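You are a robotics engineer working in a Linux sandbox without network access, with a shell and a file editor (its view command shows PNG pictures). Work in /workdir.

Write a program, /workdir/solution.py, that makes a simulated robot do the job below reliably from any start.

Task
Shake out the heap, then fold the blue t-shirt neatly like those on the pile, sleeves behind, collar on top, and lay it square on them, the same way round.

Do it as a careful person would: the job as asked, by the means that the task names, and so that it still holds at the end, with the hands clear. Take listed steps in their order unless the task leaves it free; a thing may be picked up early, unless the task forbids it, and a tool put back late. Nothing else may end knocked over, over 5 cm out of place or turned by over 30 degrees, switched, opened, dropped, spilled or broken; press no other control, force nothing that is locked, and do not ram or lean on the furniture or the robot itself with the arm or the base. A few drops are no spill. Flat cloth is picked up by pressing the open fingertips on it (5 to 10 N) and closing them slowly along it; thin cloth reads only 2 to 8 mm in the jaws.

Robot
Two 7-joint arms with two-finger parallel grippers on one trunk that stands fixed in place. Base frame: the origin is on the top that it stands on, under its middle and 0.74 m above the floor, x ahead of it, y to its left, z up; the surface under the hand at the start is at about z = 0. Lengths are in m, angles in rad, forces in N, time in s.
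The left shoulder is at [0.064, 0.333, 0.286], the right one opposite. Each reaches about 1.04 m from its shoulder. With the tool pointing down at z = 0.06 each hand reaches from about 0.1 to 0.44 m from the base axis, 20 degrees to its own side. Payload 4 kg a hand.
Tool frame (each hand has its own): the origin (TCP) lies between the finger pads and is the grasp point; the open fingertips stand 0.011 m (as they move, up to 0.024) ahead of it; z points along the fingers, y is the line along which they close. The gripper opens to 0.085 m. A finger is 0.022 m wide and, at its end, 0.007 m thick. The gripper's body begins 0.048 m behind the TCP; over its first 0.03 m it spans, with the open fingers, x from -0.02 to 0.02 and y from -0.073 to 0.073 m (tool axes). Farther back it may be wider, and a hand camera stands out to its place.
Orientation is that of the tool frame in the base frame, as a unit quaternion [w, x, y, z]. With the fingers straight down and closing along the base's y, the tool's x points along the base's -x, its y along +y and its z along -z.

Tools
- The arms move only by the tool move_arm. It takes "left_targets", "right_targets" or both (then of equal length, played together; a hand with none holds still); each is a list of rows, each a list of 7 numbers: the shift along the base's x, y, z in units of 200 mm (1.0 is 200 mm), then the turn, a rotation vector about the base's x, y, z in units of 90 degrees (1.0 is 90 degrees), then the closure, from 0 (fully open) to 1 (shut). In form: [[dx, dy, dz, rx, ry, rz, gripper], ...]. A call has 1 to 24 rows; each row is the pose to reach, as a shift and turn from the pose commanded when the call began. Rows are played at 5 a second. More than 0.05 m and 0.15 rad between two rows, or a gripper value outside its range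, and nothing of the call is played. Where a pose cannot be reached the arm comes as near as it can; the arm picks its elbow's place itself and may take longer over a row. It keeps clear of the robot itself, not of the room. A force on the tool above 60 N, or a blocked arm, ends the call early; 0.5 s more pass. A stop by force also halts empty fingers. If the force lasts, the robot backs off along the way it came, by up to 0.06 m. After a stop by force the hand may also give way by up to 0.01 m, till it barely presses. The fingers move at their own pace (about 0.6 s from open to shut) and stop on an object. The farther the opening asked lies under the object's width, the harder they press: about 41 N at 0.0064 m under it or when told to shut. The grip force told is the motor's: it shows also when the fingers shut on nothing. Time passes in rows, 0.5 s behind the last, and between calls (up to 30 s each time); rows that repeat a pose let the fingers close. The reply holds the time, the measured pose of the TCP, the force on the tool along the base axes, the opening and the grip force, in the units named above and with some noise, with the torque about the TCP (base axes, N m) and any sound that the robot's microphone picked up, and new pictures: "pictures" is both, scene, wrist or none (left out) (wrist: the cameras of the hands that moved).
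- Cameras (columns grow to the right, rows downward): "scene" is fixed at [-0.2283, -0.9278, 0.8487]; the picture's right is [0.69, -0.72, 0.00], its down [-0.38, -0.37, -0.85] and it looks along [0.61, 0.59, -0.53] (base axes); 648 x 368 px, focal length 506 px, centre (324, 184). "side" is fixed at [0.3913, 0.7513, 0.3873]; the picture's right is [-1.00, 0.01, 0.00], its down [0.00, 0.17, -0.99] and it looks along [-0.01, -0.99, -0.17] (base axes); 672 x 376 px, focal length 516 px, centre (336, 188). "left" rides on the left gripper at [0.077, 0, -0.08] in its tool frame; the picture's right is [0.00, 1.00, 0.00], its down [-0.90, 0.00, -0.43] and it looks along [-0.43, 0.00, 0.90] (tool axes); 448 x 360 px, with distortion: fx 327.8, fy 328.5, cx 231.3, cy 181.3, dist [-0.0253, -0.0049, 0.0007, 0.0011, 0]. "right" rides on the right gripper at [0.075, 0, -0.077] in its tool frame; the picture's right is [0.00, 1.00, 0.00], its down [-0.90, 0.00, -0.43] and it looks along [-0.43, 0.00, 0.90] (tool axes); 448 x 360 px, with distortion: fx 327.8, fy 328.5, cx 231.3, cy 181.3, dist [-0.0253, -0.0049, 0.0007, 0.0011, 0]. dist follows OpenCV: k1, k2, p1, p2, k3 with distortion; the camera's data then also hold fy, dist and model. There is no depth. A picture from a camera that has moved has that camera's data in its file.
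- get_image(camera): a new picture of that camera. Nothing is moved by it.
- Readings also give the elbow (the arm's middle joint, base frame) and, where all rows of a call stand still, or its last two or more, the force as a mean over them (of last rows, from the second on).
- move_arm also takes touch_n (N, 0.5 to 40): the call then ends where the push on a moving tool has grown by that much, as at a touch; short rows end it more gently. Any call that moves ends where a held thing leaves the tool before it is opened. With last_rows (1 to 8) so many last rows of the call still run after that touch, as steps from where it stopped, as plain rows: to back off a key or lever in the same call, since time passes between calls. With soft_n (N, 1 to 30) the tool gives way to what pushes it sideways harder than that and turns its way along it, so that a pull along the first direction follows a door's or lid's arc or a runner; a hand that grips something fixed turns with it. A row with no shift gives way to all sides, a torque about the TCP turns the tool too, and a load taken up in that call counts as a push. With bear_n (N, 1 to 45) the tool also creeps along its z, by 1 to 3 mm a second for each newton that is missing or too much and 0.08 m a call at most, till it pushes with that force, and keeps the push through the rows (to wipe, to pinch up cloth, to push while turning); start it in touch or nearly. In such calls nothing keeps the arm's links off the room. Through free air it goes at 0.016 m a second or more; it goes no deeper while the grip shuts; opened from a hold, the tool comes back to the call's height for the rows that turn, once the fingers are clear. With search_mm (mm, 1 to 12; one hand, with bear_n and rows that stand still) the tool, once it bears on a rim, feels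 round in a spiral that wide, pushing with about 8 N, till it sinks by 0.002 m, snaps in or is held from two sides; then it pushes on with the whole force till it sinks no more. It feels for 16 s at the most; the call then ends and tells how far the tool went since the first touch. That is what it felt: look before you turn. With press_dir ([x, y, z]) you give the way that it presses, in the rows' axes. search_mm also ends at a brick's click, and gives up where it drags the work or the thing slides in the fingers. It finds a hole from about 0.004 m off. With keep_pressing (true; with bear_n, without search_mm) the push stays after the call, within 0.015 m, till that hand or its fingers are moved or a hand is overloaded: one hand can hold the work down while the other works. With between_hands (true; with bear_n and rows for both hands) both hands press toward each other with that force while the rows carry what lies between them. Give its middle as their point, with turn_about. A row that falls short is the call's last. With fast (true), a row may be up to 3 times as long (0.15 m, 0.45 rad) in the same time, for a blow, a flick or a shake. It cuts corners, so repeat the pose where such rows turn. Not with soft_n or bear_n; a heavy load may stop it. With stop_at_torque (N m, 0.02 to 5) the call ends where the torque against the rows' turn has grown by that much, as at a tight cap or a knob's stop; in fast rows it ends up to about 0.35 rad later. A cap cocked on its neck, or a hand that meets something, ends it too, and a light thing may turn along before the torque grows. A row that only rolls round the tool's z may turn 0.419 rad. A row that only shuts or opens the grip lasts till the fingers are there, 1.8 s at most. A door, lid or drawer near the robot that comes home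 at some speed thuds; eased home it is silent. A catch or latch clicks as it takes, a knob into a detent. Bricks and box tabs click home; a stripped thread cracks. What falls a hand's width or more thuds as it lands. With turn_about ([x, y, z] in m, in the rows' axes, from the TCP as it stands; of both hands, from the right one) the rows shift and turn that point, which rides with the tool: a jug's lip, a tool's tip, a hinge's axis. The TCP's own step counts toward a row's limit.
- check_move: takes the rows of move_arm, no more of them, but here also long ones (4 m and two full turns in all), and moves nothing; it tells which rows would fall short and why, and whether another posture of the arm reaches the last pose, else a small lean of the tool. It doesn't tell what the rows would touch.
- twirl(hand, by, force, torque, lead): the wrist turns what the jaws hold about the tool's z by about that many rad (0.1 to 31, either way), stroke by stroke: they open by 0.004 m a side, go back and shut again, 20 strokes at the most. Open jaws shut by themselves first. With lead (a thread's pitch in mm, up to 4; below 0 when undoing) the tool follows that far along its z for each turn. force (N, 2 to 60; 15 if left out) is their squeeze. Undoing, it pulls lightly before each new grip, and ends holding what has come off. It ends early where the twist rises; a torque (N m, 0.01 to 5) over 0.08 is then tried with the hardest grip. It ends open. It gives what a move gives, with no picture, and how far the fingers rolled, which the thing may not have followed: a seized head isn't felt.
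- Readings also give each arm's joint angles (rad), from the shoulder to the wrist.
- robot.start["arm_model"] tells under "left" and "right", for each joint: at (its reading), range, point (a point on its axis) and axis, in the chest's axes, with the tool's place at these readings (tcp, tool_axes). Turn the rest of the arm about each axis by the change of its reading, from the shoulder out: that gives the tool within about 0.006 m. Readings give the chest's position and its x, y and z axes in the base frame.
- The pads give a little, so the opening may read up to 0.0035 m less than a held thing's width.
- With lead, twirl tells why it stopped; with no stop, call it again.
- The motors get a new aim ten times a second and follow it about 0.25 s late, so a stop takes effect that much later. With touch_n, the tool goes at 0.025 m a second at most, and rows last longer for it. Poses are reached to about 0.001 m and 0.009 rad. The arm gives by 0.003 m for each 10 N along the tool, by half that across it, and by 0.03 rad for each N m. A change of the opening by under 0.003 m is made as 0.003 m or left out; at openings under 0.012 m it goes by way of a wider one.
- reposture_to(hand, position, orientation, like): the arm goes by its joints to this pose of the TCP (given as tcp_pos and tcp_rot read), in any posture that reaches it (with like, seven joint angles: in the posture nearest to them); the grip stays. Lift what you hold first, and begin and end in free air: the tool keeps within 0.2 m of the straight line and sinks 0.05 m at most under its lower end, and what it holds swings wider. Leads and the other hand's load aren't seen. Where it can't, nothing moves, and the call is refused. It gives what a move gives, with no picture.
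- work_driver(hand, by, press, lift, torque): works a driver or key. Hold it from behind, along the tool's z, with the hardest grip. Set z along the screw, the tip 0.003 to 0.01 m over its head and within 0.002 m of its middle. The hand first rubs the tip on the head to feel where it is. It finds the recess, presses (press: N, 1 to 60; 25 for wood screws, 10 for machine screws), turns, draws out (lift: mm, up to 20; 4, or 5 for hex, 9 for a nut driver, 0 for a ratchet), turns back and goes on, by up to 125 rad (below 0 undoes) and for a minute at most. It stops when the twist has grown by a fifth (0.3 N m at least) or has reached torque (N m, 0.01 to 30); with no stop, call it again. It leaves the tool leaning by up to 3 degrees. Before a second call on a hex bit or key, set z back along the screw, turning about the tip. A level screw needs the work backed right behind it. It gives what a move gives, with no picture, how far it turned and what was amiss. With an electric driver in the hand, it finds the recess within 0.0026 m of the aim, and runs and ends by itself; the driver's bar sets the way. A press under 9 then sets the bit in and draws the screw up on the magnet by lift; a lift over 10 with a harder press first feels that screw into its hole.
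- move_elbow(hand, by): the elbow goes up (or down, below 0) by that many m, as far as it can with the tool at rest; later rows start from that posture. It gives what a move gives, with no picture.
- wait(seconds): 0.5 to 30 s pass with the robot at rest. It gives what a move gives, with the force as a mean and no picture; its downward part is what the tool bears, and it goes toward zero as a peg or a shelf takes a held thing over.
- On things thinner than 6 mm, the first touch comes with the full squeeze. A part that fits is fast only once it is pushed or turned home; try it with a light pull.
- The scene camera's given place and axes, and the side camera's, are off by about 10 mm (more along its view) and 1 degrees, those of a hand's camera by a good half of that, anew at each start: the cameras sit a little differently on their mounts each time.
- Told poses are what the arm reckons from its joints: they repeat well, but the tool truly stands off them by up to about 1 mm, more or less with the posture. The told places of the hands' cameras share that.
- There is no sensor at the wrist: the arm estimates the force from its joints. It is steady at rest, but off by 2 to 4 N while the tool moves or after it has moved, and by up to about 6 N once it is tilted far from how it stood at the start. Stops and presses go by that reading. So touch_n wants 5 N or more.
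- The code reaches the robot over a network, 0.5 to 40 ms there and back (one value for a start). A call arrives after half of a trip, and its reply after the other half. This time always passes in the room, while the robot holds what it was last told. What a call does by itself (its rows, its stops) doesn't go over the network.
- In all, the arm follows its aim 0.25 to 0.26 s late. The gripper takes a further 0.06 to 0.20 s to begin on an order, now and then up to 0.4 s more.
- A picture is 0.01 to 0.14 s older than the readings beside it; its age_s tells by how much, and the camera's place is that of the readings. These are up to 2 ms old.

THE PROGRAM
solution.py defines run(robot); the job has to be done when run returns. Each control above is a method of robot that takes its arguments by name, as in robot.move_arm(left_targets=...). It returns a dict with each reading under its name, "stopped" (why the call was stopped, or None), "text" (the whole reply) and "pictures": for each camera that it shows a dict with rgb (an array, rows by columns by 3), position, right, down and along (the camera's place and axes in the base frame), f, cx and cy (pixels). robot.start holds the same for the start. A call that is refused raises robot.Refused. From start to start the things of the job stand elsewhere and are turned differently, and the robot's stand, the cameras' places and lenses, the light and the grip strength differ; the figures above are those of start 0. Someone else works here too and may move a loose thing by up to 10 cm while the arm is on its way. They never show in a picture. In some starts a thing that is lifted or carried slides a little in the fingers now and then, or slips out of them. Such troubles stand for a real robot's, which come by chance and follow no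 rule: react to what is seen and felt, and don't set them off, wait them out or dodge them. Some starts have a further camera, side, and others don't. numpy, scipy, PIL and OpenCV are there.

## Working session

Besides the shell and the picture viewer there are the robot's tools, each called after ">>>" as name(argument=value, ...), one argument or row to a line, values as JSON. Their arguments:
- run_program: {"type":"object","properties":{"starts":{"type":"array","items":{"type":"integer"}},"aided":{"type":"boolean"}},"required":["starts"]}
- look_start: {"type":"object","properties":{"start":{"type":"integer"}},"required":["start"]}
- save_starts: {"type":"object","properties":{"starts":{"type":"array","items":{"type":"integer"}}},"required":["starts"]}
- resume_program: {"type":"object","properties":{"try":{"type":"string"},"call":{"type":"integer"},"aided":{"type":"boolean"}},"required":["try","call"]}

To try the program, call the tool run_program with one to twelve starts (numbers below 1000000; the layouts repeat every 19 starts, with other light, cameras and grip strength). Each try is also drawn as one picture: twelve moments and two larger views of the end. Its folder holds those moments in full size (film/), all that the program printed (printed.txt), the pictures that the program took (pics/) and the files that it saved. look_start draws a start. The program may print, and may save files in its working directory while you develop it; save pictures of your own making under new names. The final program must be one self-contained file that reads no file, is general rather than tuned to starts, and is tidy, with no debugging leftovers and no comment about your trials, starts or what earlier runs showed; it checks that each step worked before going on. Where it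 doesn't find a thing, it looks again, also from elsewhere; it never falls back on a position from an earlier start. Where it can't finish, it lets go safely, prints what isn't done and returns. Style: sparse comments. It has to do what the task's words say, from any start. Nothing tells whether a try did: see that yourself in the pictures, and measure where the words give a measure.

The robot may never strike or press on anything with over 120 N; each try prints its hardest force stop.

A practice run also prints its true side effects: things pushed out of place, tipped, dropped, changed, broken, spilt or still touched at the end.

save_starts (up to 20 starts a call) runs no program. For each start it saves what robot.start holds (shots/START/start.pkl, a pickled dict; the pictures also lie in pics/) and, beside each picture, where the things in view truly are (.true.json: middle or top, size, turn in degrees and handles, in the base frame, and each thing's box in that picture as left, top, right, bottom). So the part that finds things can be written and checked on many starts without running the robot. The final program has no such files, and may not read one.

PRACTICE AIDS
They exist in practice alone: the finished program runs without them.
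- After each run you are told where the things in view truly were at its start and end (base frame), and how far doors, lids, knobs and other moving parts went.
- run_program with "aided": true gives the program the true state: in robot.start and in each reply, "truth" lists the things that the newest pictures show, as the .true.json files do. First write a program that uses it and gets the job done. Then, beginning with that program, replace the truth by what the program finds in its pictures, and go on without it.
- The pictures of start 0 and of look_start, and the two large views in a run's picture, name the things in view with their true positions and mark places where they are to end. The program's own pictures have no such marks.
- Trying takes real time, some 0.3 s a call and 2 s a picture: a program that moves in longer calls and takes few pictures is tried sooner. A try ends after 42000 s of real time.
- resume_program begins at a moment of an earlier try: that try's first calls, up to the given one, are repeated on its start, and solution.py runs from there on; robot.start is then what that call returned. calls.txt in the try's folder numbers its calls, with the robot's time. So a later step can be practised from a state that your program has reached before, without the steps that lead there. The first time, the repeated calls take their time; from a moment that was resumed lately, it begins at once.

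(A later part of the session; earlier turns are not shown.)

```bash
cd /workdir; cat src/30_eye.py src/40_tracks.py
```

```text
# ---------------------------------------------------------------- looking

class Eye:
    """The right hand's camera."""

    def __init__(self, body):
        self.body, self.mount, self.bundles = body, np.zeros(6), []
        self.lens = View(body.robot.start['pictures']['right'])
        axes = tool_axes(body.pose['right'])
        self.offset = axes @ (self.lens.position - tool_point(body.pose['right']))
        self.turn = self.lens.axes @ axes.T

    def view(self, picture, hand):
        body, second = self.body, other(hand)
        beside = body.planner.arms[second].body(body.pose[second], np.array(body.reading[second + '_elbow']))[0]
        view = View(picture).correct(self.mount * (hand == 'right'))
        return view.hide_fingers().hide_spheres(beside, RADII)

    def snap(self, hand='right'):
        return self.view(self.body.robot.get_image(camera=hand)['pictures'][hand], hand)

    def learn(self, views, centre, z, doubt):
        """Refine the camera's mount on cloth at about height z; tell the height found, if any."""
        spots = Spots(views, centre, z, doubt, reach=0.015 if self.bundles else 0.035)
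        if len(spots.found) < 10:
            return None
        self.bundles.append(spots)
        self.mount = calibrate(self.bundles, self.mount)
        return np.median(spots.meet(self.mount)[0][:, 2])

    def vantages(self, target, heights):
        """Poses within reach from which the target lies ahead of the fingers."""
        planner = self.body.planner
        yaw, pitch, roll, z, aim = (a.ravel() for a in np.meshgrid(
            np.arange(-180, 180, 15) * DEG, (-0.3, -0.1, 0.1, 0.3), (-0.25, 0, 0.25), heights, (0.1, 0.3)))
        poses = np.column_stack([0 * z, 0 * z, z, yaw, pitch, roll, z * 0 + WIDEST])
        ray = np.einsum('nj,nji->ni', at_height(np.column_stack([0 * aim, -aim]), 1.0) @ self.turn, tool_axes(poses))
        camera = tool_point(poses) + self.offset @ tool_axes(poses)
        poses[:, :2] = target - (camera - ray * (camera[:, 2:] / ray[:, 2:]))[:, :2]
        azimuth = planner.arms['right'].azimuth(poses)
        poses[:, 3] = azimuth + wrap(yaw - azimuth)
        strain = planner.together((planner.rest['left'], poses))
        usable = strain < strain.min() + 0.5
        return poses[usable], -direction(ray)[usable, 2]

    def sees(self, poses, points):
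        axes = tool_axes(poses)
        camera = tool_point(poses) + self.offset @ axes
        local = (at_height(points, 0.0) - camera[:, None]) @ np.swapaxes(self.turn @ axes, 1, 2)
        x, y = np.moveaxis(local[..., :2] / np.maximum(local[..., 2:], 1e-3), -1, 0)
        return (np.abs(x) < 0.62) & (y > -0.51) & ((y < 0.06) | (np.abs(x) < 0.19) & (y < 0.4))

    def look(self, points, heights=(0.36, 0.44), most=3, least=1, apart=0.0):
        """Pictures that together show all the points; the last may stand apart, to tell heights."""
        poses, steepness = self.vantages(points.mean(0), heights)
        cameras = tool_point(poses) + self.offset @ tool_axes(poses)
        seen, unseen, views = self.sees(poses, points), np.ones(len(points)), []
        novelty, merit = np.ones(len(poses)), 0.8 * steepness - 0.2 * poses[:, 2]
        for _ in range(most + 2):
            if len(views) == most or len(views) >= least and not unseen.any():
                break
            score = merit + seen @ (unseen + 0.3) / len(points) + 0.3 * novelty
            if apart and len(views) == most - 1:
                score += np.minimum(length((cameras - views[0].position)[:, :2]) / apart, 1)
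            k = np.argmax(score - 0.02 * np.abs(poses[:, 3] - self.body.pose['right'][3]))
            novelty = np.minimum(novelty, np.abs(wrap(poses[:, 3] - poses[k, 3])) / 2)
            try:
                self.body.travel({'right': poses[k]})
            except Blocked:
                merit[np.abs(poses[:, 3] - poses[k, 3]) < 0.6] -= 1
                continue
            views.append(self.snap())
            unseen *= ~seen[k]
        return views


def disc(centre, radius):
    points = Grid.around(centre, radius, radius / 6).xy.reshape(-1, 2) + radius / 12
    return points[length(points - centre) < radius]


# ---------------------------------------------------------------- the shirt and its handling
# The shirt's frame has its origin in the middle of the hem; the pile's in its own middle.

BODY_HALF, BODY_LENGTH, SLEEVE_SPAN, SLEEVE_LINE = 0.143, 0.385, 0.42, 0.27
SIDE = [(0.145, 0.025), (0.146, 0.2)]
COLLAR = [(0, 0.374), (0.025, 0.375), (0.048, 0.385), (0.068, 0.371)]
SHOULDER = [(0.068, 0.371), (0.14, 0.339)]
HEM_OUTLINE = trace([(0, 0), (BODY_HALF, 0), (0.146, 0.16)])
OPEN_OUTLINE = trace(SIDE, COLLAR, SHOULDER)
LEFT_OUTLINE = np.vstack([trace(COLLAR), trace(SIDE, SHOULDER, mirror=False)])
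PILE_OUTLINE = trace([(0, 0.086), (0.02, 0.087), (0.045, 0.094), (0.057, 0.084), (0.083, 0.066),
                      (0.082, -0.077), (0.073, -0.088), (0.04, -0.094), (0, -0.096)])
PILE_HALF = np.array([0.085, 0.096])
OPEN_AREA = trace([(0, 0), (BODY_HALF, 0), (BODY_HALF, 0.2), (0.175, 0.24), (0.175, 0.32), (0.05, BODY_LENGTH)],
                  [(0, 0.1), (0.07, 0.1)], [(0, 0.25), (0.07, 0.25)])[::4]

PRESSED, PINCH = -0.001, 0.04
# The second fold drags the shirt and so unrolls the first a little; both open again while they hang.
FOLDS = {-1: dict(line=(0.065, 0.065), lift=0.125, back=0.125, pull=0.008),
         1: dict(line=(0.079, 0.077), lift=0.105, back=0.11, pull=0.012)}
HALFWAY, HALF_GRIP, HALF_PINCH, SHOULDER_LINE = 0.186, 0.056, 0.05, 0.333
HALF_LAY = [(0.205, 0.2), (0.079, 0.096), (0.025, 0.06), (0, 0.022)]
RISE, TOP, DIP, LAY = slice(3, 8), 7, 8, slice(9, 13)


def track(pinch, held, opened, hover=0.1):
    """All poses of one hand: above the cloth, on it, shut, holding it, opened and risen."""
    return np.vstack([raised(pinch, np.array([hover, 0])), raised(pinch, 0, 0), held, opened, raised(opened, 0.08)])


def drape(pinches, end, rise, lay, lean=(0, 0), splay=(0, 0), smooth=False):
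    """Lift the cloth by two pinches and lay it down, moving along the axis of `end` up to its origin.

    The first pinch ends on the left. `rise` holds (share of the way, height, span), `lay` (way to go, height).
    """
    middle, chord = pinches[:, :2].mean(0), pinches[0, :2] - pinches[1, :2]
    turn = wrap(bearing(across(end.axis)) - bearing(chord))
    _, top, span = rise[-1]
    share, heights, spans = np.array([*rise, (1, top - 0.08, span), *[(1, z, span) for _, z in lay]]).T
    laid = [0] * (len(rise) + 1) + [lay[0][0] - way for way, _ in lay]
    middles = middle + np.outer(share, end.at(0, -lay[0][0]) - middle) + np.outer(laid, end.axis)
    outward, tracks = unit(bearing(chord) + share * turn), []
    for pinch, sign, ahead, aside in zip(pinches, (1, -1), lean, splay):
        closing = pinch[3] - np.pi / 2
        squaring = wrap(2 * (bearing(end.axis) - closing - turn)) / 2
        leaning = np.outer([0] * 7 + [0.4, 0.9, 1], ahead * end.axis) + sign * aside * outward
        held = make_poses(middles + sign * outward * spans[:, None] / 2, heights, closing + share * (turn + squaring), leaning)
        opened = raised(held[-1], -heights[-1] if smooth else 0.002, pinch[6] if smooth else 0.035)
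        opened[:2] += smooth * pinch[6] / 2 * end.axis
        first = make_poses(pinch[:2], pinch[2], closing, sign * aside * outward[0], pinch[6])
        tracks.append(track(first, held, opened, hover=0.12))
    return tracks


def ascent(drop, span):
    top = drop + 0.07
    return [(0, 0.05, span), (0.12, 0.14, span), (0.4, 0.6 * top + 0.05, span), (0.7, 0.9 * top, span), (1, top, span)]


def descent(drop, lead):
    return [(drop + lead, drop + 0.025), (0.45 * drop, 0.55 * drop), (0.025, 0.05), (0, 0.012)]


def farthest_ends(points):
    hull = cv2.convexHull(points.astype(np.float32))[:, 0]
    spans = length(hull[:, None] - hull)
    return hull[list(np.unravel_index(spans.argmax(), spans.shape))]


def edge_ends(points, avoid):
    """The ends of a long side of the cloth, far from a place; None if it has no long side."""
    corners = cv2.approxPolyDP(cv2.convexHull(points.astype(np.float32)), 0.018, True)[:, 0]
    edges = np.stack([corners, np.roll(corners, 1, axis=0)], 1)
    edges = edges[length(edges[:, 0] - edges[:, 1]) > 0.22]
    return edges[length(edges.mean(1) - avoid).argmax()] if len(edges) else None


def sleeve_ends(points, logo):
    """The print lies between the sleeves: their ends, if the cloth reaches out that far on both sides of it."""
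    bands = [points[np.abs((points - logo) @ across(axis)) < 0.03] for axis in unit(np.arange(36) * 5 * DEG)]
    ends = np.array([farthest_ends(band) for band in bands])
    reach = length(ends - logo).min(1)
    return ends[reach.argmax()] if reach.max() > 0.175 else None


def end_pinches(shape, ends, flip=False):
    """Pinches at two ends of the cloth, in the order that lays its bulk down again with the same side up."""
    points, distance = shape.points, shape.grid.distance(shape.mask)
    first, second = (points[(length(points - end) < 0.08) & ((points - end) @ outward > -0.015)].mean(0)
                     for end, outward in zip(ends, direction(ends - ends[::-1])))
    if ((points.mean(0) - first) @ across(first - second) < 0) != flip:
        ends = ends[::-1]
    pinches = []
    for end, outward in zip(ends, direction(ends - ends[::-1])):
        twists = np.arange(-15, 16, 5) * DEG
        closings = bearing(outward) + np.pi / 2 + twists
        places = points[length(points - end) < 0.06]
        aim = end + 0.015 * direction(places[length(places - end) < 0.025].mean(0) - end)
        tips = np.stack([a * PINCH / 2 * unit(closings) - b * outward for a in (1, -1) for b in (0, 0.008)])
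        bare = np.maximum(shape.grid.read(distance, places[:, None, None] + tips, outside=1).max(1) + 0.001, 0)
        costs = (length(places - aim) - 0.5 * places @ outward)[:, None] + 3 * bare + 0.012 * np.abs(twists)
        place, twist = np.unravel_index(costs.argmin(), costs.shape)
        pinches.append(make_poses(places[place], PRESSED, closings[twist], opening=PINCH))
    return np.array(pinches)


def hung_area(span, drop):
    half = min(span / 2, BODY_HALF)
    return trace([(0, -0.02), (half, -0.02), (half, 0.75 * drop), (span / 2 - 0.01, drop), (0, drop + 0.01)])[::4]


def hang_tracks(pinches, place, span, drop):
    """Hang the cloth and lay it down again; if the span grows, that comes last, high above the table."""
    chord = length(pinches[0, :2] - pinches[1, :2])
    rise = ascent(drop, span)
    if span > chord + 0.03:
        slack, top = max(chord, 0.23), max(drop + 0.07, 0.42)
        rise = [(0, 0.05, chord), (0.1, 0.16, slack), (0.45, 0.34, slack), (1, top, slack), (1, top, span)]
    return drape(pinches, place.moved(0, drop), rise, descent(drop, 0.05))


def hem_tracks(hem, place, inset=0.027):
    u = 0.124 * np.array([-1, 1])
    pinches = make_poses(hem.at(u, inset + 0 * u), PRESSED, bearing(hem.axis), opening=PINCH)
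    gathered = inset + PINCH / 2
    drop = BODY_LENGTH - gathered
    return drape(pinches, place.moved(0, gathered, np.pi), ascent(drop, 2 * u[1] + 0.004), descent(drop, 0.04), smooth=True)


def side_tracks(frame, side, hem=0.0):
    """Lift a side along its fold line and lay it back on its own flap, which so comes to lie behind."""
    fold = FOLDS[side]
    way = np.array([0.3, 0.6, 0.85, 1])
    out = np.concatenate([[-0.015], -fold['back'] * np.array([0.6, 1]), way * (fold['back'] + fold['pull']) - fold['back']])
    z = fold['lift'] * np.array([0, 0.8, 1, 0.66, 0.33, 0.06, 0]) + [0.03, 0, 0, 0.004, 0.008, 0.011, 0.011]
    closing, tracks = bearing(across(frame.axis)), []
    for u, v, taut in zip(fold['line'], (hem + 0.022, SHOULDER_LINE), (-0.004, 0.004)):
        held = make_poses(frame.at(side * (u + out), v + taut + 0 * out), z, closing)
        pinch = make_poses(frame.at(side * u, v), PRESSED, closing, opening=PINCH)
        tracks.append(track(pinch, held, raised(held[-1], 0.002, 0.03)))
    return tracks


def stack_tracks(frame, pile, top, lean, splay):
    """Lift the strip across its middle, so that it halves itself, and lay it on the pile with the hem below."""
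    u = HALF_GRIP * np.array([-1, 1])
    pinches = make_poses(frame.at(u, HALFWAY + 0 * u), PRESSED, bearing(frame.axis), opening=HALF_PINCH)
    end, span, high = pile.moved(0, HALF_PINCH / 2 - 0.101, np.pi), 2 * HALF_GRIP + 0.005, top + 0.215
    rise = [(0, 0.06, 2 * HALF_GRIP), (0, 0.205, 2 * HALF_GRIP), (0.33, high, span), (0.67, high, span), (1, high, span)]
    return drape(pinches, end, rise, np.add(HALF_LAY, [0, top]), (10 * DEG, lean), (8 * DEG, splay))
```

```bash
cd /workdir; cat src/50_job.py
```

```text
# ---------------------------------------------------------------- the job

class Job:
    def __init__(self, robot):
        self.start, self.body = robot.start, Body(robot)
        self.planner, self.eye = self.body.planner, Eye(self.body)
        self.work = self.planner.posts[:2, :2].mean(0) + [0.26, 0]
        self.pile, self.top, self.shirt, self.shape = None, 0.0, None, None
        self.places, self.posture, self.clutter, self.let_go = [], None, [], self.work
        self.undone = 'the shirt is not shaken out, folded or stacked'

    # ---- the table

    def find_wall(self):
        views = [self.eye.view(self.start['pictures'][hand], hand) for hand in HANDS]
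        fixed = [View(picture) for name, picture in self.start['pictures'].items() if name not in HANDS]
        bases = self.planner.posts[:2, :2]
        self.planner.wall = find_wall(views, bases) or find_wall(views + fixed, bases)
        if self.planner.wall is None:
            raise GiveUp("the table's far edge is not to be seen")
        self.planner.choose_rests(self.work)
        return views, fixed

    def survey(self, views, fixed=()):
        """Look over the table till it shows both the pile and the loose shirt."""
        grid, (normal, offset) = Grid((-0.45, -0.85), (0.85, 0.65), 0.004), self.planner.wall
        near = disc(self.work, 0.33)
        views = views + self.eye.look(near[(near @ normal < offset) & (near[:, 0] > 0.1)])
        table = (grid.xy @ normal < offset) & (length(grid.xy - self.planner.arms['right'].base) < 0.85)
        hints = sum(Shape([view], grid, 0.03).mask for view in fixed) + np.exp(-length(grid.xy - self.work) / 0.2)
        for _ in range(12):
            shape = Shape(views, grid, 0.03, newest=True)
            shape.mask &= table
            self.pile = self.pile or self.fit_pile(shape, 0.55)
            wanted = ~shrunk(~shape.keep(sum(shape.patches(shape.mask, 0.001)) > 0).mask, 25) * 2 + hints
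            if self.pile:
                patches = shape.patches(shape.without(self.footprint(0.03)).mask, 0.006)
                if patches:
                    self.shirt = grid.xy[patches[0]].mean(0)
                    return self.note_clutter(shape)
            wanted = wanted * (table & ~shape.seen)
            target = grid.xy.reshape(-1, 2)[cv2.GaussianBlur(wanted, (0, 0), 15).argmax()]
            views += self.eye.look(disc(target, 0.14), most=1)
            table &= (length(grid.xy - target) > 0.07) | Shape(views[-1:], grid, 0.02).seen
        raise GiveUp('the loose shirt is not to be seen' if self.pile else 'the pile is not to be seen')

    def note_clutter(self, shape):
        """Dark things that stand near the work are kept clear of."""
        for patch in shape.patches(shrunk(shape.dark & ~shape.mask, 2), 0.003):
            points = shape.grid.xy[patch]
            points = points[self.room(points) > 0.03]
            if len(points) > 0.6 * patch.sum() and length(points.mean(0) - self.pile.origin) > 0.25:
                post = [*points.mean(0), 0.08, 0.09]
                self.planner.posts = np.vstack([self.planner.posts, post])
                self.clutter.append(post)

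    def footprint(self, margin):
        return self.pile.at(*((PILE_HALF + margin) * [[1, 1], [1, -1], [-1, -1], [-1, 1]]).T)

    def room(self, xy):
        """Distance to what is in the way; the table is trusted only between the things that stand on it."""
        normal, offset = self.planner.wall
        posts = np.vstack([self.planner.posts[:4], *self.clutter])
        known, beside = np.vstack([posts[:3, :2], self.pile.origin]), across(normal)
        return np.min([offset - xy @ normal, (length(xy[..., None, :] - posts[:, :2]) - posts[:, 2]).min(-1),
                       length(np.maximum(np.abs(self.pile.local(xy)) - PILE_HALF, 0)) - 0.012,
                       xy @ normal - (known @ normal).min() + 0.04, xy @ beside - (known @ beside).min() + 0.08,
                       (known @ beside).max() + 0.08 - xy @ beside], 0)

    # ---- the pile

    @staticmethod
    def fit_pile(shape, least):
        """The pile's frame, if its outline shows with the print below the middle."""
        fits = [(*shape.fit(PILE_OUTLINE, around=logo), logo) for logo in shape.prints()]
        frame, share, logo = max(fits, key=lambda fit: fit[1], default=(None, 0, None))
        if share < least:
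            return None
        quarters = np.round(wrap(bearing(frame.origin - logo) - bearing(frame.axis)) / (np.pi / 2))
        return shape.fit(PILE_OUTLINE, frame.moved(0, 0, quarters * np.pi / 2))[0] if quarters else frame

    def measure_pile(self):
        for attempt in range(3):
            centre, first = self.pile.origin, not self.top
            count = 3 if first else 1 + (attempt > 0)
            views = self.eye.look(disc(centre, 0.12), (0.24, 0.32 + 0.05 * attempt), count, count, apart=0.14 * first)
            height = self.eye.learn(views, centre, 0.036, 0.03) if first else self.top - 0.005
            self.pile = height and self.fit_pile(Shape(views, Grid.around(centre, 0.25, 0.002), height - 0.006), 0.85)
            if self.pile:
                self.top = height + 0.005
                return
            self.survey(views)
        raise GiveUp('the pile cannot be measured')

    def choose_places(self):
        """How the hands can lay the shirt on the pile, and where they can fold it, best first."""
        def lay_cost(posture):
            tracks = stack_tracks(self.pile, self.pile, self.top, *posture)
            lay = self.planner.plan([poses[LAY] for poses in tracks], HANDS[::-1], tries=2)
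            return lay.cost + lay.strain + ((posture[0] - 10 * DEG) / 0.4) ** 2 + (posture[1] / 0.25) ** 2

        self.posture = min(itertools.product(np.array([10, -15, -40]) * DEG, np.array([10, 20, 30]) * DEG), key=lay_cost)
        self.places, centres = [], self.centres(0.03, 0.14)[:70]
        for turn in np.arange(24) * 15 * DEG:
            best = min([60] + [cost + 8 for cost, _ in self.places]), None
            for centre in centres:
                place = Frame(centre, unit(turn)).moved(0, -BODY_LENGTH / 2)
                best = min(best, (self.place_cost(place, best[0]), place), key=lambda option: option[0])
            if best[1]:
                self.places.append(best)
        if not self.places:
            raise GiveUp('there is no place to fold the shirt from which both hands reach the pile')
        self.places.sort(key=lambda option: option[0])

    def centres(self, step, clear):
        centres = Grid.around(self.work, 0.36, step).xy.reshape(-1, 2)
        centres = centres[self.room(centres) > clear]
        return centres[length(centres - self.work).argsort()]

    def place_cost(self, place, limit):
        sleeves = np.maximum(np.abs(OPEN_AREA[:, 0]) - BODY_HALF, 0) / 2
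        room = (self.room(place.at(*OPEN_AREA.T)) + sleeves).min()
        cost = (max(0.03 - room, 0) / 0.012) ** 2 if room > 0 else np.inf
        steps = [(lambda: stack_tracks(place, self.pile, self.top, *self.posture), [1, 4, 5, 6, 9, 12], HANDS[::-1]),
                 (lambda: hem_tracks(place, place), [7, 10, 13, 14], None),
                 (lambda: side_tracks(place, -1), [1, 5, 9], None), (lambda: side_tracks(place, 1), [1, 5, 9], None)]
        for tracks, frames, hands in steps:
            if cost < limit:
                cost += self.planner.sketch([poses[frames] for poses in tracks()], hands)[0][0]
        return cost

    def rough(self, tracks):
        return self.planner.sketch([poses[[1, 5, 7, 10, 12]] for poses in tracks])[0][0]

    # ---- the shirt

    def see_shirt(self, centre, radius, z=0.005, least=1):
        """Look at the loose shirt till all of it has been seen."""
        heights = (0.28, 0.34) if radius < 0.15 else (0.36, 0.44)
        views = self.eye.look(disc(centre, radius), heights, 2, least)
        if least > 1 and radius > 0.15:
            self.eye.learn(views, centre, 0.009, 0.006)
        for _ in range(4):
            grid = Grid.around(centre, 0.4, 0.002)
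            shape = Shape(views, grid, z)
            seen = shape.seen | grid.fill(self.footprint(0.03))
            patches = shape.patches(shape.without(self.footprint(0.012)).mask, 0.006)
            if patches:
                self.shape, self.shirt = shape.keep(patches[0]), grid.xy[patches[0]].mean(0)
                unseen = grid.xy[~shrunk(~shape.mask, 2) & ~seen]
                if len(unseen) < 10:
                    return shape
                views += self.eye.look(np.vstack([unseen[::5], self.shirt]), most=1)
            else:
                self.survey([])
                centre, views = self.shirt, self.eye.look(disc(self.shirt, 0.2), most=2)
        raise Mishap('the shirt is not to be seen whole')

    def has_moved(self):
        """Whether the hands' cameras show bare table where the shirt was last seen."""
        inner = shrunk(self.shape.mask, 7)
        shapes = [Shape([self.eye.snap(hand)], self.shape.grid, 0.005) for hand in HANDS]
        bare = np.any([shrunk(shape.seen & ~shape.mask, 5) for shape in shapes], 0)
        return (inner & bare).sum() * self.shape.grid.cell ** 2 > 0.0008

    def best_plan(self, options, hands=None):
        """Plan the first of some pairs of tracks that the arms can follow; tell its number too."""
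        plans = []
        for tracks in options:
            plans.append(self.planner.plan(tracks, hands))
            if plans[-1].strain < TOLERABLE:
                break
        k = int(np.argmin([plan.strain for plan in plans]))
        if plans[k].strain > 5 * TOLERABLE:
            raise Blocked('the hands cannot follow the way that the cloth must go')
        return plans[k], k

    def take(self, plan):
        self.body.travel(plan.part(0))
        if self.has_moved():
            raise Again('the shirt has been moved')
        try:
            self.body.pinch(plan)
            trouble = None if all(map(self.body.holds, HANDS)) else 'a pinch caught no cloth'
        except Blocked as reason:
            trouble = reason
        if trouble:
            self.body.release({hand: (raised(self.body.pose[hand], 0, PINCH), pose) for hand, pose in plan.part(0).items()})
            raise Again(trouble)

    def carry(self, plan, frames, **options):
        self.body.move(plan.part(frames), **options)
        if not all(map(self.body.holds, HANDS)):
            raise Mishap('the cloth slipped from a hand')

    def lay(self, plan, frames=LAY):
        self.body.move(plan.part(frames))
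        self.body.release(plan.part([-2, -1]))
        self.let_go = plan.paths[:, -1, :2].mean(0)

    def shake(self, plan):
        self.carry(plan, [DIP, TOP, DIP, TOP, TOP], fast=True)

    def hang(self, pinches, span, drop):
        """Take the cloth at two places, stretch it between the hands, shake it out and lay it down."""
        options, centres, area = [], self.centres(0.04, 0.13), hung_area(span, drop)
        for turn in np.arange(18) * 20 * DEG:
            places = [Frame(centre, unit(turn)).moved(0, -drop / 2) for centre in centres]
            rooms = np.array([self.room(place.at(*area.T)).min() for place in places])
            options += [(self.rough(hang_tracks(pinches, places[k], span, drop)) + (max(0.035 - rooms[k], 0) / 0.012) ** 2, places[k])
                        for k in np.argsort(-rooms)[:4]]
        options = [(cost + min(later + self.rough(hem_tracks(place, final)) for later, final in self.places[:5]), place)
                   for cost, place in sorted(options, key=lambda option: option[0])[:12]]
        places = [place for _, place in sorted(options, key=lambda option: option[0])[:3]]
        plan, k = self.best_plan(hang_tracks(pinches, place, span, drop) for place in places)
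        self.take(plan)
        self.shirt = places[k].at(0, drop / 2)
        self.carry(plan, slice(RISE.start, TOP))
        stretching = span > length(pinches[0, :2] - pinches[1, :2]) + 0.03
        if self.body.play(plan.part(TOP), **({'touch_n': 8} if stretching else {})):
            taut = length(self.body.pose['left'][:2] - self.body.pose['right'][:2])
            longer = max(drop, 0.34) if taut < 0.33 else drop
            plan = self.planner.amend(plan, hang_tracks(pinches, places[k].moved(0, drop - longer), taut - 0.015, longer))
            self.carry(plan, TOP)
        self.shake(plan)
        self.lay(plan)

    def hang_by_hem(self, hem):
        """Take the hem's corners, shake the shirt and lay it where it is to be folded."""
        places = sorted(self.places[:8], key=lambda option: option[0] + self.rough(hem_tracks(hem, option[1])))
        plan, k = self.best_plan(hem_tracks(hem, place) for _, place in places[:3])
        self.take(plan)
        self.shirt = places[k][1].at(0, BODY_LENGTH / 2)
        self.planner.choose_rests(self.shirt)
        self.carry(plan, RISE)
        self.shake(plan)
        self.lay(plan)

    def hang_loose(self, shape):
        """Hang a heap by its two ends; hang flat cloth by the side that was lowest last time, so that its folds fall open."""
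        points = shape.points
        edge = edge_ends(points, self.let_go) if len(points) * shape.grid.cell ** 2 > 0.042 else None
        pinches = end_pinches(shape, farthest_ends(points) if edge is None else edge)
        chord = pinches[0, :2] - pinches[1, :2]
        if edge is None:
            self.hang(pinches, max(length(chord), SLEEVE_SPAN), SLEEVE_LINE)
        else:
            depth = np.abs((points - pinches[0, :2]) @ across(direction(chord))).max()
            self.hang(pinches, length(chord) + 0.004, min(depth + 0.1, 0.34))

    def spread(self):
        """Shake the shirt out till it lies open with its print up; tell its frame."""
        radius, by_hem = 0.12, 0
        for _ in range(10):
            try:
                shape = self.see_shirt(self.shirt, radius, least=2)
                radius = 0.21
                (frame, whole), (hem, straight) = shape.fit(OPEN_OUTLINE), shape.fit(HEM_OUTLINE)
                if whole > 0.75 and shape.print_centre(frame.at(0, 0.265), 0.05) is None:
                    sleeves = shape.points[np.abs(frame.local(shape.points)[:, 1] - SLEEVE_LINE) < 0.03]
                    self.hang(end_pinches(shape, farthest_ends(sleeves), flip=True), SLEEVE_SPAN, SLEEVE_LINE)
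                    by_hem = 0
                elif whole > 0.75 and by_hem and (shape.ends(frame, -0.1, 0.1)[0] < 0.03 or by_hem > 1):
                    return frame
                elif straight > 0.78 and (whole > 0.75 or by_hem < 2):
                    self.hang_by_hem(hem)
                    by_hem += 1
                else:
                    self.hang_loose(shape)
                    by_hem = 0
            except Again as reason:
                print(f'Looking again: {reason}.')
            except (Mishap, Blocked) as reason:
                print(f'Starting anew: {reason}.')
                self.put_down()
        raise GiveUp('the shirt does not come to lie open')

    def follow(self, frame, outline, least):
        """Find the shirt's frame again after a fold."""
        shape = self.see_shirt(frame.at(0, BODY_LENGTH / 2), 0.2, z=0.008)
        frame, share = shape.fit(outline, frame)
        if share < least:
            frame, share = shape.fit(outline)
        if share < least:
            raise Mishap('the shirt has lost its shape')
        return frame

    def fold_side(self, frame, side):
        """Fold one side behind, sleeve and all; tell the shirt's frame after that."""
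        line = np.array(FOLDS[side]['line'])
        for _ in range(4):
            u = side * line[0]
            hem = self.shape.ends(frame, u - 0.02, u + 0.02)[0]
            try:
                plan, _ = self.best_plan([side_tracks(frame, side, hem)])
                self.take(plan)
                self.carry(plan, slice(3, 6))
                self.lay(plan, slice(6, -2))
            except Again as reason:
                print(f'Looking again: {reason}.')
            frame = self.follow(frame, LEFT_OUTLINE, 0.7) if side < 0 else self.find_strip(frame)
            edge = self.shape.sides(frame, np.linspace(0.06, 0.33, 19))[side < 0]
            if edge.max() < line.max() + 0.035:
                return frame
        raise Mishap('a side does not stay folded behind')

    def find_strip(self, frame):
        """The frame of the shirt with both sides folded: on its print, along its edges."""
        shape = self.see_shirt(frame.at(0, BODY_LENGTH / 2), 0.2, z=0.01)
        logo = shape.print_centre(self.shirt, 0.2)
        if logo is None:
            raise Mishap('the print is no longer on top')
        frame = Frame(logo, frame.axis).moved(0, -0.267)
        rows = np.linspace(0.06, 0.32, 14)
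        for _ in range(2):
            left, right = shape.sides(frame, rows)
            slope = np.polyfit(rows, np.clip(left, 0, 0.1) - np.clip(right, 0, 0.1), 1)[0] / 2
            frame = frame.moved(0, 0.267, slope).moved(0, -0.267)
        return frame.moved(0, shape.ends(frame, -0.02, 0.02)[1] - COLLAR[0][1])

    def stack(self, frame):
        """Halve the strip and lay it on the pile."""
        self.measure_pile()
        for _ in range(3):
            left, right = self.shape.sides(frame, np.linspace(0.15, 0.32, 10))
            middle = frame.moved(np.median(left - right) / 2, 0)
            try:
                plan, _ = self.best_plan([stack_tracks(middle, self.pile, self.top, *self.posture)], HANDS[::-1])
                self.take(plan)
                break
            except Again as reason:
                print(f'Looking again: {reason}.')
                frame = self.find_strip(frame)
        else:
            raise Mishap('the strip cannot be taken up')
        self.carry(plan, slice(3, 5))
        self.carry(plan, slice(5, RISE.stop))
        self.lay(plan)

    def faults(self):
        """What is amiss with the shirt on the pile."""
        views = self.eye.look(disc(self.pile.origin, 0.13), (0.3, 0.38), 2, 2)
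        shape = Shape(views, Grid.around(self.pile.origin, 0.3, 0.002), self.top + 0.012)
        self.shape = shape.keep(shape.patches(shape.mask, 0)[0])
        local = self.pile.local(shape.points)
        low, high = np.percentile(local, [0.3, 99.7], axis=0)
        found = {'it is larger than those on the pile': (high - low - 2 * PILE_HALF).max() > 0.025,
                 'it is not square on the pile': (np.maximum(high, -low) - PILE_HALF).max() > 0.025,
                 'its print is not in the middle': shape.print_centre(self.pile.at(0, -0.015), 0.025) is None}
        return [fault for fault, present in found.items() if present]

    def put_down(self):
        """Lay what a hand still holds on the open table, and bring both hands up."""
        body = self.body
        for hand in HANDS:
            if hand in body.pinching and not body.holds(hand):
                body.play({hand: raised(body.pose[hand], 0.002, PINCH)})
        holders = [hand for hand in HANDS if body.holds(hand)]
        if holders and min(body.pose[hand][2] for hand in holders) > 0.15:
            with contextlib.suppress(Blocked):
                self.lay_loose(holders)
        body.release({hand: (raised(pose, 0.002, PINCH), raised(pose, max(0.13 - pose[2], 0.04), PINCH))
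                      for hand, pose in body.pose.items()})

    def lay_loose(self, holders):
        """Draw hanging cloth out along the table, so that it lies long and loose."""
        body, place = self.body, self.places[0][1]
        shifts = np.zeros((3, 7))
        shifts[:, :3] = at_height(place.at(0, np.array([0.34, 0.25, 0.03])), np.array([0.45, 0.3, 0.02]))
        middle = np.append(np.mean([body.pose[hand][:3] for hand in holders], 0), np.zeros(4))
        tracks = [body.pose[hand] - middle + shifts for hand in holders]
        plan, _ = self.best_plan([tracks], tuple(holders))
        body.play({hand: raised(body.pose[hand], max(0.4 - body.pose[hand][2], 0.01)) for hand in holders})
        body.travel(plan.part(0))
        self.shirt = place.at(0, BODY_LENGTH / 2)
        body.move(plan.part([1, 2]))

    def do(self):
        self.survey(*self.find_wall())
        self.measure_pile()
        self.choose_places()
        for _ in range(3):
            try:
                frame = self.spread()
                self.undone = 'the shirt is not folded or stacked'
                frame = self.fold_side(self.fold_side(frame, -1), 1)
                self.undone = 'the shirt is not stacked'
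                self.stack(frame)
            except (Mishap, Blocked) as reason:
                print(f'Starting anew: {reason}.')
                self.put_down()
                continue
            self.undone = 'the shirt on the pile has not been checked'
            faults = self.faults()
            self.undone = faults and 'the shirt lies on the pile, but ' + ' and '.join(faults)
            return
        raise GiveUp('the folds do not hold')


def run(robot):
    job = Job(robot)
    try:
        job.do()
    except (GiveUp, Mishap, Blocked, robot.Refused) as reason:
        print(f'Stopped: {reason}.')
        if job.planner.wall:
            with contextlib.suppress(Blocked, robot.Refused):
                job.put_down()
    print(f'Not done: {job.undone}.' if job.undone else 'The shirt lies folded on the pile.')
```

```bash
cd /workdir; cat src/dev.py src/wrap.py mk.sh dry.sh ed.py v14.py; cat fake.py; cat lib.py
```

```text
import os, time, pickle
SID = int(os.environ.get('SID') or os.getcwd().split('start')[-1].split('_')[0])
np.set_printoptions(precision=3, suppress=True, linewidth=250)
def log(*a): print(*a, file=open('log.txt', 'a'))
class Spy:
    def __init__(s, robot):
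        s.robot, s.start, s.Refused, s.t, s.shots, s.last, s.n, s.name = robot, robot.start, robot.Refused, 0, [], robot.start, 0, ''
        s.planner = Planner(robot.start); s.calls = []
    def __getattr__(s, name):
        def call(**kw):
            t = time.time()
            try: r = getattr(s.robot, name)(**kw)
            except s.Refused as e:
                log('REFUSED', name, e); raise
            s.n += 1
            if name == 'get_image':
                s.shots.append(dict(cam=kw['camera'], name=s.name, pic=r['pictures'][kw['camera']], truth=r.get('truth'), read=s.last, n=s.n))
                pickle.dump(s.shots, open('log.pkl', 'wb')); return r
            if name == 'check_move':
                log('check', r['text']); return r
            s.last = {k: v for k, v in r.items() if k != 'pictures'}
            s.calls.append((name, kw, s.last)); pickle.dump(s.calls, open('calls.pkl', 'wb'))
            rows = len(kw.get('left_targets') or kw.get('right_targets') or [])
            out = []
            for h in HANDS:
                if h + '_targets' in kw or kw.get('hand') == h:
                    out.append('| %s %s F%s w%.4f q%s' % (h[0], np.array(r[h + '_tcp_pos']), np.round(r[h + '_contact_force']).astype(int), r[h + '_grip_width'], np.round(r[h + '_joint angles'], 1)))
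            log('#%d t=%.1f %s r%d %.1fs/%.0f' % (s.n, r['time_s'], name[:9], rows, r['time_s'] - s.t, time.time() - t), *[k for k in kw if k in ('fast', 'touch_n')], *out, r['stopped'] or '',
                *[l for l in r['text'].split('\n') if not l.startswith(('left_', 'right_', 'chest', 'time', 'left joints allow', 'right joints allow'))])
            s.t = r['time_s']; return r
        return call
_run = run
DEV = dict(spy=None, action='heap', counts={}, extra=True)
def _wrap(cls, name, before=None, after=None):
    f = getattr(cls, name)
    def g(self, *a, **k):
        t = time.process_time(); token = before(self, *a, **k) if before else None
        try: out = f(self, *a, **k)
        except Exception as e:
            log('RAISE', name, repr(e)); raise
        if after: after(self, out, token, time.process_time() - t, *a, **k)
        return out
    setattr(cls, name, g)
def _name(n):
    old = DEV['spy'].name; DEV['spy'].name = n; return old
def _action(n):
    DEV['counts'][n] = DEV['counts'].get(n, 0) + 1
    DEV['action'] = n + ('' if DEV['counts'][n] == 1 else '_%d' % DEV['counts'][n]); log('ACTION', DEV['action'])
def _fixed(tag=''):
    spy = DEV['spy']; old = _name(DEV['action'] + tag)
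    for cam in ('scene', 'side'):
        if DEV['extra'] and cam in spy.start['pictures']: spy.get_image(camera=cam)
    _name(old)
def _fr(f): return 'None' if f is None else '%s %.1f' % (f.origin, bearing(f.axis) / DEG)
def _truth():
    for t in (DEV['spy'].shots[-1]['truth'] if DEV['spy'].shots else None) or []:
        if t['name'] == 'blue t-shirt': log('LOOK', DEV['spy'].name, t['own_corners'], t['neck'], t['lies_open'], t['top_z'], t['corners'])
_wrap(Job, 'survey', lambda s, *a: _name('survey'), lambda s, o, tok, t, *a: (_name(tok), log('SURVEY cpu %.1f' % t, _fr(s.pile), s.shirt, s.planner.wall, s.clutter)))
_wrap(Job, 'measure_pile', lambda s: _name('pile2' if s.top else 'pile'), lambda s, o, tok, t: (_name(tok or 'heap'), log('PILE cpu %.1f' % t, _fr(s.pile), s.top, s.eye.mount)))
_wrap(Job, 'choose_places', None, lambda s, o, tok, t: log('PLACES cpu %.1f' % t, np.array(s.posture) / DEG, [('%.1f' % c, _fr(p)) for c, p in s.places[:4]]))
_wrap(Job, 'has_moved', lambda s: _name('chk'), lambda s, o, tok, t: (_name(tok), log('MOVED', o)))
_wrap(Job, 'see_shirt', None, lambda s, o, tok, t, *a, **k: (log('SEEN cpu %.1f' % t, s.shirt, 'area %.4f' % (s.shape.mask.sum() * 4e-6), s.eye.mount), _truth()))
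_wrap(Job, 'hang', lambda s, p, span, drop: (_action('s1'), log('HANG', p[:, :2].ravel(), span, drop)))
_wrap(Job, 'hang_by_hem', lambda s, *a, **k: _action('s2'))
_wrap(Job, 'fold_side', lambda s, f, side: (_action('side%d' % (side > 0)), log('FRAME', _fr(f))))
_wrap(Job, 'stack', lambda s, f: (_action('end'), log('FRAME', _fr(f))))
_wrap(Job, 'put_down', lambda s: (_fixed('trouble'), _action('down')))
_wrap(Job, 'faults', None, lambda s, o, tok, t: (log('FAULTS', o), _truth(), _fixed()))
_wrap(Job, 'best_plan', None, lambda s, o, tok, t, *a: log('PLAN cpu %.1f' % t, o[1], o[0].hands, 'strain %.1f cost %.1f' % (o[0].strain, o[0].cost)))
_wrap(Body, 'release', lambda s, e: _fixed('held') if DEV['action'].startswith('end') else None, lambda s, o, tok, t, e: _name(DEV['action']))
_wrap(Job, 'carry', None, lambda s, o, tok, t, plan, frames, **k: _fixed('up') if DEV['action'].startswith('end') and getattr(frames, 'stop', 0) == RISE.stop else None)
_wrap(Shape, 'fit', None, lambda s, o, tok, t, outline, near=None, around=None: log('FIT', [k for k, v in globals().items() if v is outline][0], _fr(o[0]), '%.2f' % o[1]))
def run(robot):
    import traceback
    DEV['spy'] = Spy(robot)
    try: _run(DEV['spy'])
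    except Exception: log(traceback.format_exc()); print(traceback.format_exc())
cat src/[0-5]*.py src/dev.py src/wrap.py "$@" > solution.py
sh mk.sh $X; export OMP_NUM_THREADS=1 OPENBLAS_NUM_THREADS=1
(python3 fake.py 0 1 2 3 4 5 6 7 8 9 > /tmp/a.txt 2>&1 &  python3 fake.py 10 11 12 13 14 15 16 17 18 > /tmp/b.txt 2>&1; wait); cat /tmp/a.txt /tmp/b.txt | grep -v 'it is larger' | cut -c1-200
def sub(f,a,b,cnt=1):
    s=open(f).read(); assert a in s,(f,a); open(f,'w').write(s.replace(a,b) if cnt==0 else s.replace(a,b,cnt))
def between(f,a,b,new):
    s=open(f).read(); i=s.index(a); j=s.index(b,i) if b else len(s); open(f,'w').write(s[:i]+new+s[j:])
H,V,C,R,E,T,J=('src/%s.py'%n for n in('00_head','10_view','15_cloth','20_arms','30_eye','40_tracks','50_job'))
_V = {571:0, 579:0, 574:0, 570:1, 577:1, 586:1, 573:2, 588:2, 582:2, 585:3, 587:3, 572:3}.get(SID, 0)
HALF_LAY = [HALF_LAY, [(0.205,0.16),(0.12,0.135),(0.04,0.075),(0,0.022)], [(0.24,0.145),(0.1,0.112),(0.03,0.065),(0,0.022)], [(0.225,0.175),(0.09,0.105),(0.025,0.06),(0,0.022)]][_V]
import sys,os,pickle,glob,json,time,numpy as np
from scipy.spatial.transform import Rotation as Rot
from kin import Arm
class Refused(Exception): pass
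class Fake:
    Refused=Refused
    def __init__(s,sid):
        s.start=pickle.load(open(f'/workdir/shots/{sid%19}/start.pkl','rb')); s.t=0
        s.wall=pickle.load(open('/workdir/walls.pkl','rb'))[sid%19]
        s.start['truth']=[t for f in glob.glob(f'/workdir/shots/{sid%19}/pics/*.true.json') for j in [json.load(open(f))] for t in (j if isinstance(j,list) else j['things'])]
        s.arm={h:Arm(s.start,h) for h in('left','right')}
        s.q={h:np.array(s.start[h+'_joint angles']) for h in s.arm}
        s.cmd={h:s.arm[h].fk(s.q[h])[:2] for h in s.arm}; s.n=0; s.msg={}
    def ik(s,h,P,R,it=3):
        a=s.arm[h];q=s.q[h]
        for _ in range(it):
            p,r,pts,ax=a.fk(q)
            J=np.vstack([np.cross(ax,p-pts).T,ax.T]); e=np.r_[P-p,Rot.from_matrix(R@r.T).as_rotvec()]
            q=q+J.T@np.linalg.solve(J@J.T+1e-3*np.eye(6),e)
        s.q[h]=q
    def reply(s):
        r=dict(stopped=None,text='',time_s=s.t,pictures={})
        for h in s.arm:
            p,R,P,A=s.arm[h].fk(s.q[h]);x,y,z,w=Rot.from_matrix(R).as_quat()
            r.update({h+'_tcp_pos':np.round(p,4).tolist(),h+'_tcp_rot':[w,x,y,z],h+'_contact_force':[0,0,0],h+'_grip_width':.005,h+'_joint angles':s.q[h].round(2).tolist(),h+'_elbow':P[3]})
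        return r
    def move_arm(s,left_targets=None,right_targets=None,fast=False,**kw):
        T={h:np.array(t) for h,t in(('left',left_targets),('right',right_targets)) if t}
        n=len(next(iter(T.values()))); assert n<=24; s.n+=1
        base=dict(s.cmd)
        for i in range(n):
            for h,t in T.items():
                P=base[h][0]+t[i,:3]*.2; R=Rot.from_rotvec(t[i,3:6]*np.pi/2).as_matrix()@base[h][1]
                k=3 if fast else 1
                assert np.linalg.norm(P-s.cmd[h][0])<=.05*k+1e-6,('step',s.n,i)
                assert np.linalg.norm(Rot.from_matrix(R@s.cmd[h][1].T).as_rotvec())<=.15*k+1e-6,('turn',s.n,i)
                s.cmd[h]=P,R; s.ik(h,P,R)
                a=s.arm[h]; over=np.maximum(s.q[h]-a.hi,a.lo-s.q[h])
                if over.max()>0: key=h[0]+'j%d'%(over.argmax()+1); s.msg[key]=max(s.msg.get(key,(0,)),(round(float(over.max()),2),s.n))
                d=s.wall[1]-a.fk(s.q[h])[2][3,:2]@s.wall[0]
                if d<.11: key=h[0]+'wall'; s.msg[key]=min(s.msg.get(key,(1,)),(round(float(d),3),s.n))
            S=[s.spheres(h) for h in s.arm]; RD=s.g['RADII']; G=(np.linalg.norm(S[0][:,None]-S[1],axis=-1)-RD-RD[:,None])[:9,:9].min()
            s.msg['gap']=min(s.msg.get('gap',(1,)),(round(float(G),3),s.n))
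        s.t+=n*.2+.5
        return s.reply()
    def spheres(s,h):
        p,R,P,Ax=s.arm[h].fk(s.q[h]); sh=np.array([*P[0,:2],P[1,2]]); el,wr=P[3],P[5]
        return np.vstack([[el+k*(sh-el) for k in(.55,.25)],[el+k*(wr-el) for k in(0,.33,.66,1)],p+s.g['HAND_SPHERES'][:,:3]@R.T])
    def move_elbow(s,hand,by):
        a=s.arm[hand]; s.n+=1; s.t+=1.5
        for _ in range(40):
            p,r,pts,ax=a.fk(s.q[hand]); J=np.vstack([np.cross(ax,p-pts).T,ax.T]); nv=np.linalg.svd(J)[2][-1]
            g=(np.cross(ax,pts[3]-pts)[:3,2]@nv[:3]); s.q[hand]=s.q[hand]+nv*np.clip(g*5,-.05,.05); s.ik(hand,*s.cmd[hand],1)
        return s.reply()
    def reposture_to(s,hand,position,orientation,like):
        s.q[hand]=np.array(like,float); w,x,y,z=orientation; R=Rot.from_quat([x,y,z,w]).as_matrix()
        s.ik(hand,np.array(position),R,30); s.cmd[hand]=np.array(position),R; s.t+=2; s.n+=1; s.msg['rep']=s.msg.get('rep',0)+1
        return s.reply()
    def setup(s,g):
        s.g=g; F=g['Frame']; T=s.start['truth']; u=g['unit']
        s.tex=pickle.load(open('/workdir/tex.pkl','rb'))
        m=s.tex['s2'][1]; m[:,:100]=False; m[:470,:148]=False
        p=max([t for t in T if t['name']=='folded blue t-shirt'] or [dict(centre=[-.14,-.38,.03],yaw=-90)],key=lambda t:t['centre'][2]); s.pile=F(np.array(p['centre'][:2]),u((p['yaw']+90)*np.pi/180))
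        t=[t for t in T if t['name']=='blue t-shirt'][0]; C=np.array(t['own_corners'])[:,:2]; ax=g['direction'](np.array(t['neck'][:2])-C[:2].mean(0))
        s.state=('heap',F(np.array(t['centre'][:2]),ax))
        s.mount={}
        for h in s.arm:
            pic=s.start['pictures'][h]; p,R=s.cmd[h]; s.mount[h]=(R.T@(np.array(pic['position'])-p),np.array([pic[k] for k in('right','down','along')])@R)
        J=g['Job']
        def after(name,f):
            old=getattr(J,name)
            def new(job,*a,**k):
                f(job,*a,**k); return old(job,*a,**k)
            setattr(J,name,new)
        def laid(job,plan):
            mid=plan.paths[:,:,:2].mean(0); ax=g['direction'](mid[12]-mid[9])
            s.state=('s1',F(mid[12],ax).moved(0,-.27)) if g['DEV']['action'].startswith('s1') else ('s2',F(mid[12],-ax).moved(0,-.047))
        after('shake',laid)
        def carried(job,plan,frames,**k):
            a=g['DEV']['action']
            if a.startswith('side'): s.state=(a[:5],s.state[1])
            if a.startswith('end'): s.state=('end',s.pile)
        after('carry',carried)
    def get_image(s,camera):
        import cv2
        s.n+=1; pic=dict(s.start['pictures'][camera]); g=s.g
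        if camera in s.arm:
            p,R=s.cmd[camera]; o,A=s.mount[camera]; pic['position']=p+R@o; pic['right'],pic['down'],pic['along']=A@R.T
            v=g['View'](pic); rays=v.rays(np.indices((360,448))[::-1].transpose(1,2,0))
            hit=lambda z:(v.position+rays*((z-v.position[2])/np.minimum(rays[...,2:],-1e-3)))[...,:2]
            d=hit(0)@s.wall[0]-s.wall[1]
            im=np.where((np.abs(d)<.003)[...,None],60,np.where((d>0)[...,None],150,np.array([125,116,95]))).astype('u1')
            for name,F in sorted([('pile',s.pile),s.state],key=lambda e:s.tex[e[0]][2]):
                t,m,z=s.tex[name]; q=((F.local(hit(z))+(.3,.2))*1000).astype('f4')
                im=np.where(cv2.remap(m.astype('u1'),q,None,cv2.INTER_NEAREST)[...,None]>0,cv2.remap(t,q,None,cv2.INTER_LINEAR),im)
            pic['rgb']=im
        return dict(pictures={camera:pic})
    def wait(s,seconds): s.t+=seconds; return s.reply()
if __name__=='__main__':
    src=open('/workdir/solution.py').read()
    for sid in map(int,sys.argv[1:]):
        d=f'/tmp/dry/{sid}'; os.makedirs(d,exist_ok=True); os.chdir(d); open('log.txt','w')
        os.environ['SID']=str(sid); g={'__name__':'__main__'}; exec(compile(src,'/workdir/solution.py','exec'),g); f=Fake(sid); f.setup(g); t=time.time()
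        try: g['run'](f)
        except Exception as e:
            import traceback; print(traceback.format_exc()[-600:])
        print(sid,sid%19,'sim %.0f s cpu %.0f'%(f.t,time.time()-t),f.msg,[l.split('strain')[1].split()[0] for l in open('log.txt') if l.startswith('PLAN')],flush=True)
import sys,pickle,glob,re,time
exec(''.join(open(f).read() for f in sorted(glob.glob('/workdir/src/[0-5]*.py'))))
from mont import mont
A=np.array; np.set_printoptions(precision=3,suppress=True,linewidth=220)
def load(r): return pickle.load(open(f'/workdir/runs/{r}/log.pkl','rb'))
def calls(r): return pickle.load(open(f'/workdir/runs/{r}/calls.pkl','rb'))
def sid(r): return int(r.split('start')[1].split('_')[0])
def start(r): return pickle.load(open(f'/workdir/shots/{sid(r)%19}/start.pkl','rb'))
def mount(r):
    if r.startswith('012'): return pickle.load(open('/workdir/mounts.pkl','rb'))[r]
    m=[l for l in open(f'/workdir/runs/{r}/log.txt') if l.startswith(('SEEN','PILE'))]
    return A(list(map(float,re.findall(r'\[([^\[\]]*)\]',m[-1])[-1].split()))) if m else np.zeros(6)
def views(r,name,L=None): return [View(l['pic']).correct(mount(r)).hide_fingers() for l in L or load(r) if l['name']==name and l['cam']=='right']
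def shirt(L,name): return [t for l in L if l['name']==name for t in l['truth'] or [] if t['name']=='blue t-shirt'][0]
def logpile(r):
    m=[re.match(r'PILE cpu \S+ \[(.*?)\] (\S+)',l) for l in open(f'/workdir/runs/{r}/log.txt') if l.startswith('PILE')][-1]
    return Frame(A(list(map(float,m[1].split()))),unit(float(m[2])*DEG))
def pile(L,r=None):
    if not any(l['truth'] for l in L): return logpile(r)
    p=max([t for l in L for t in l['truth'] or [] if t['name']=='folded blue t-shirt'][:4],key=lambda t:t['centre'][2]); return Frame(A(p['centre'][:2]),unit((p['yaw']+90)*DEG))
def runs(*b): return sorted(r.split('/')[-1] for k in b for r in glob.glob('/workdir/runs/%03d_*'%k))
WALLS=pickle.load(open('/workdir/walls.pkl','rb'))
```

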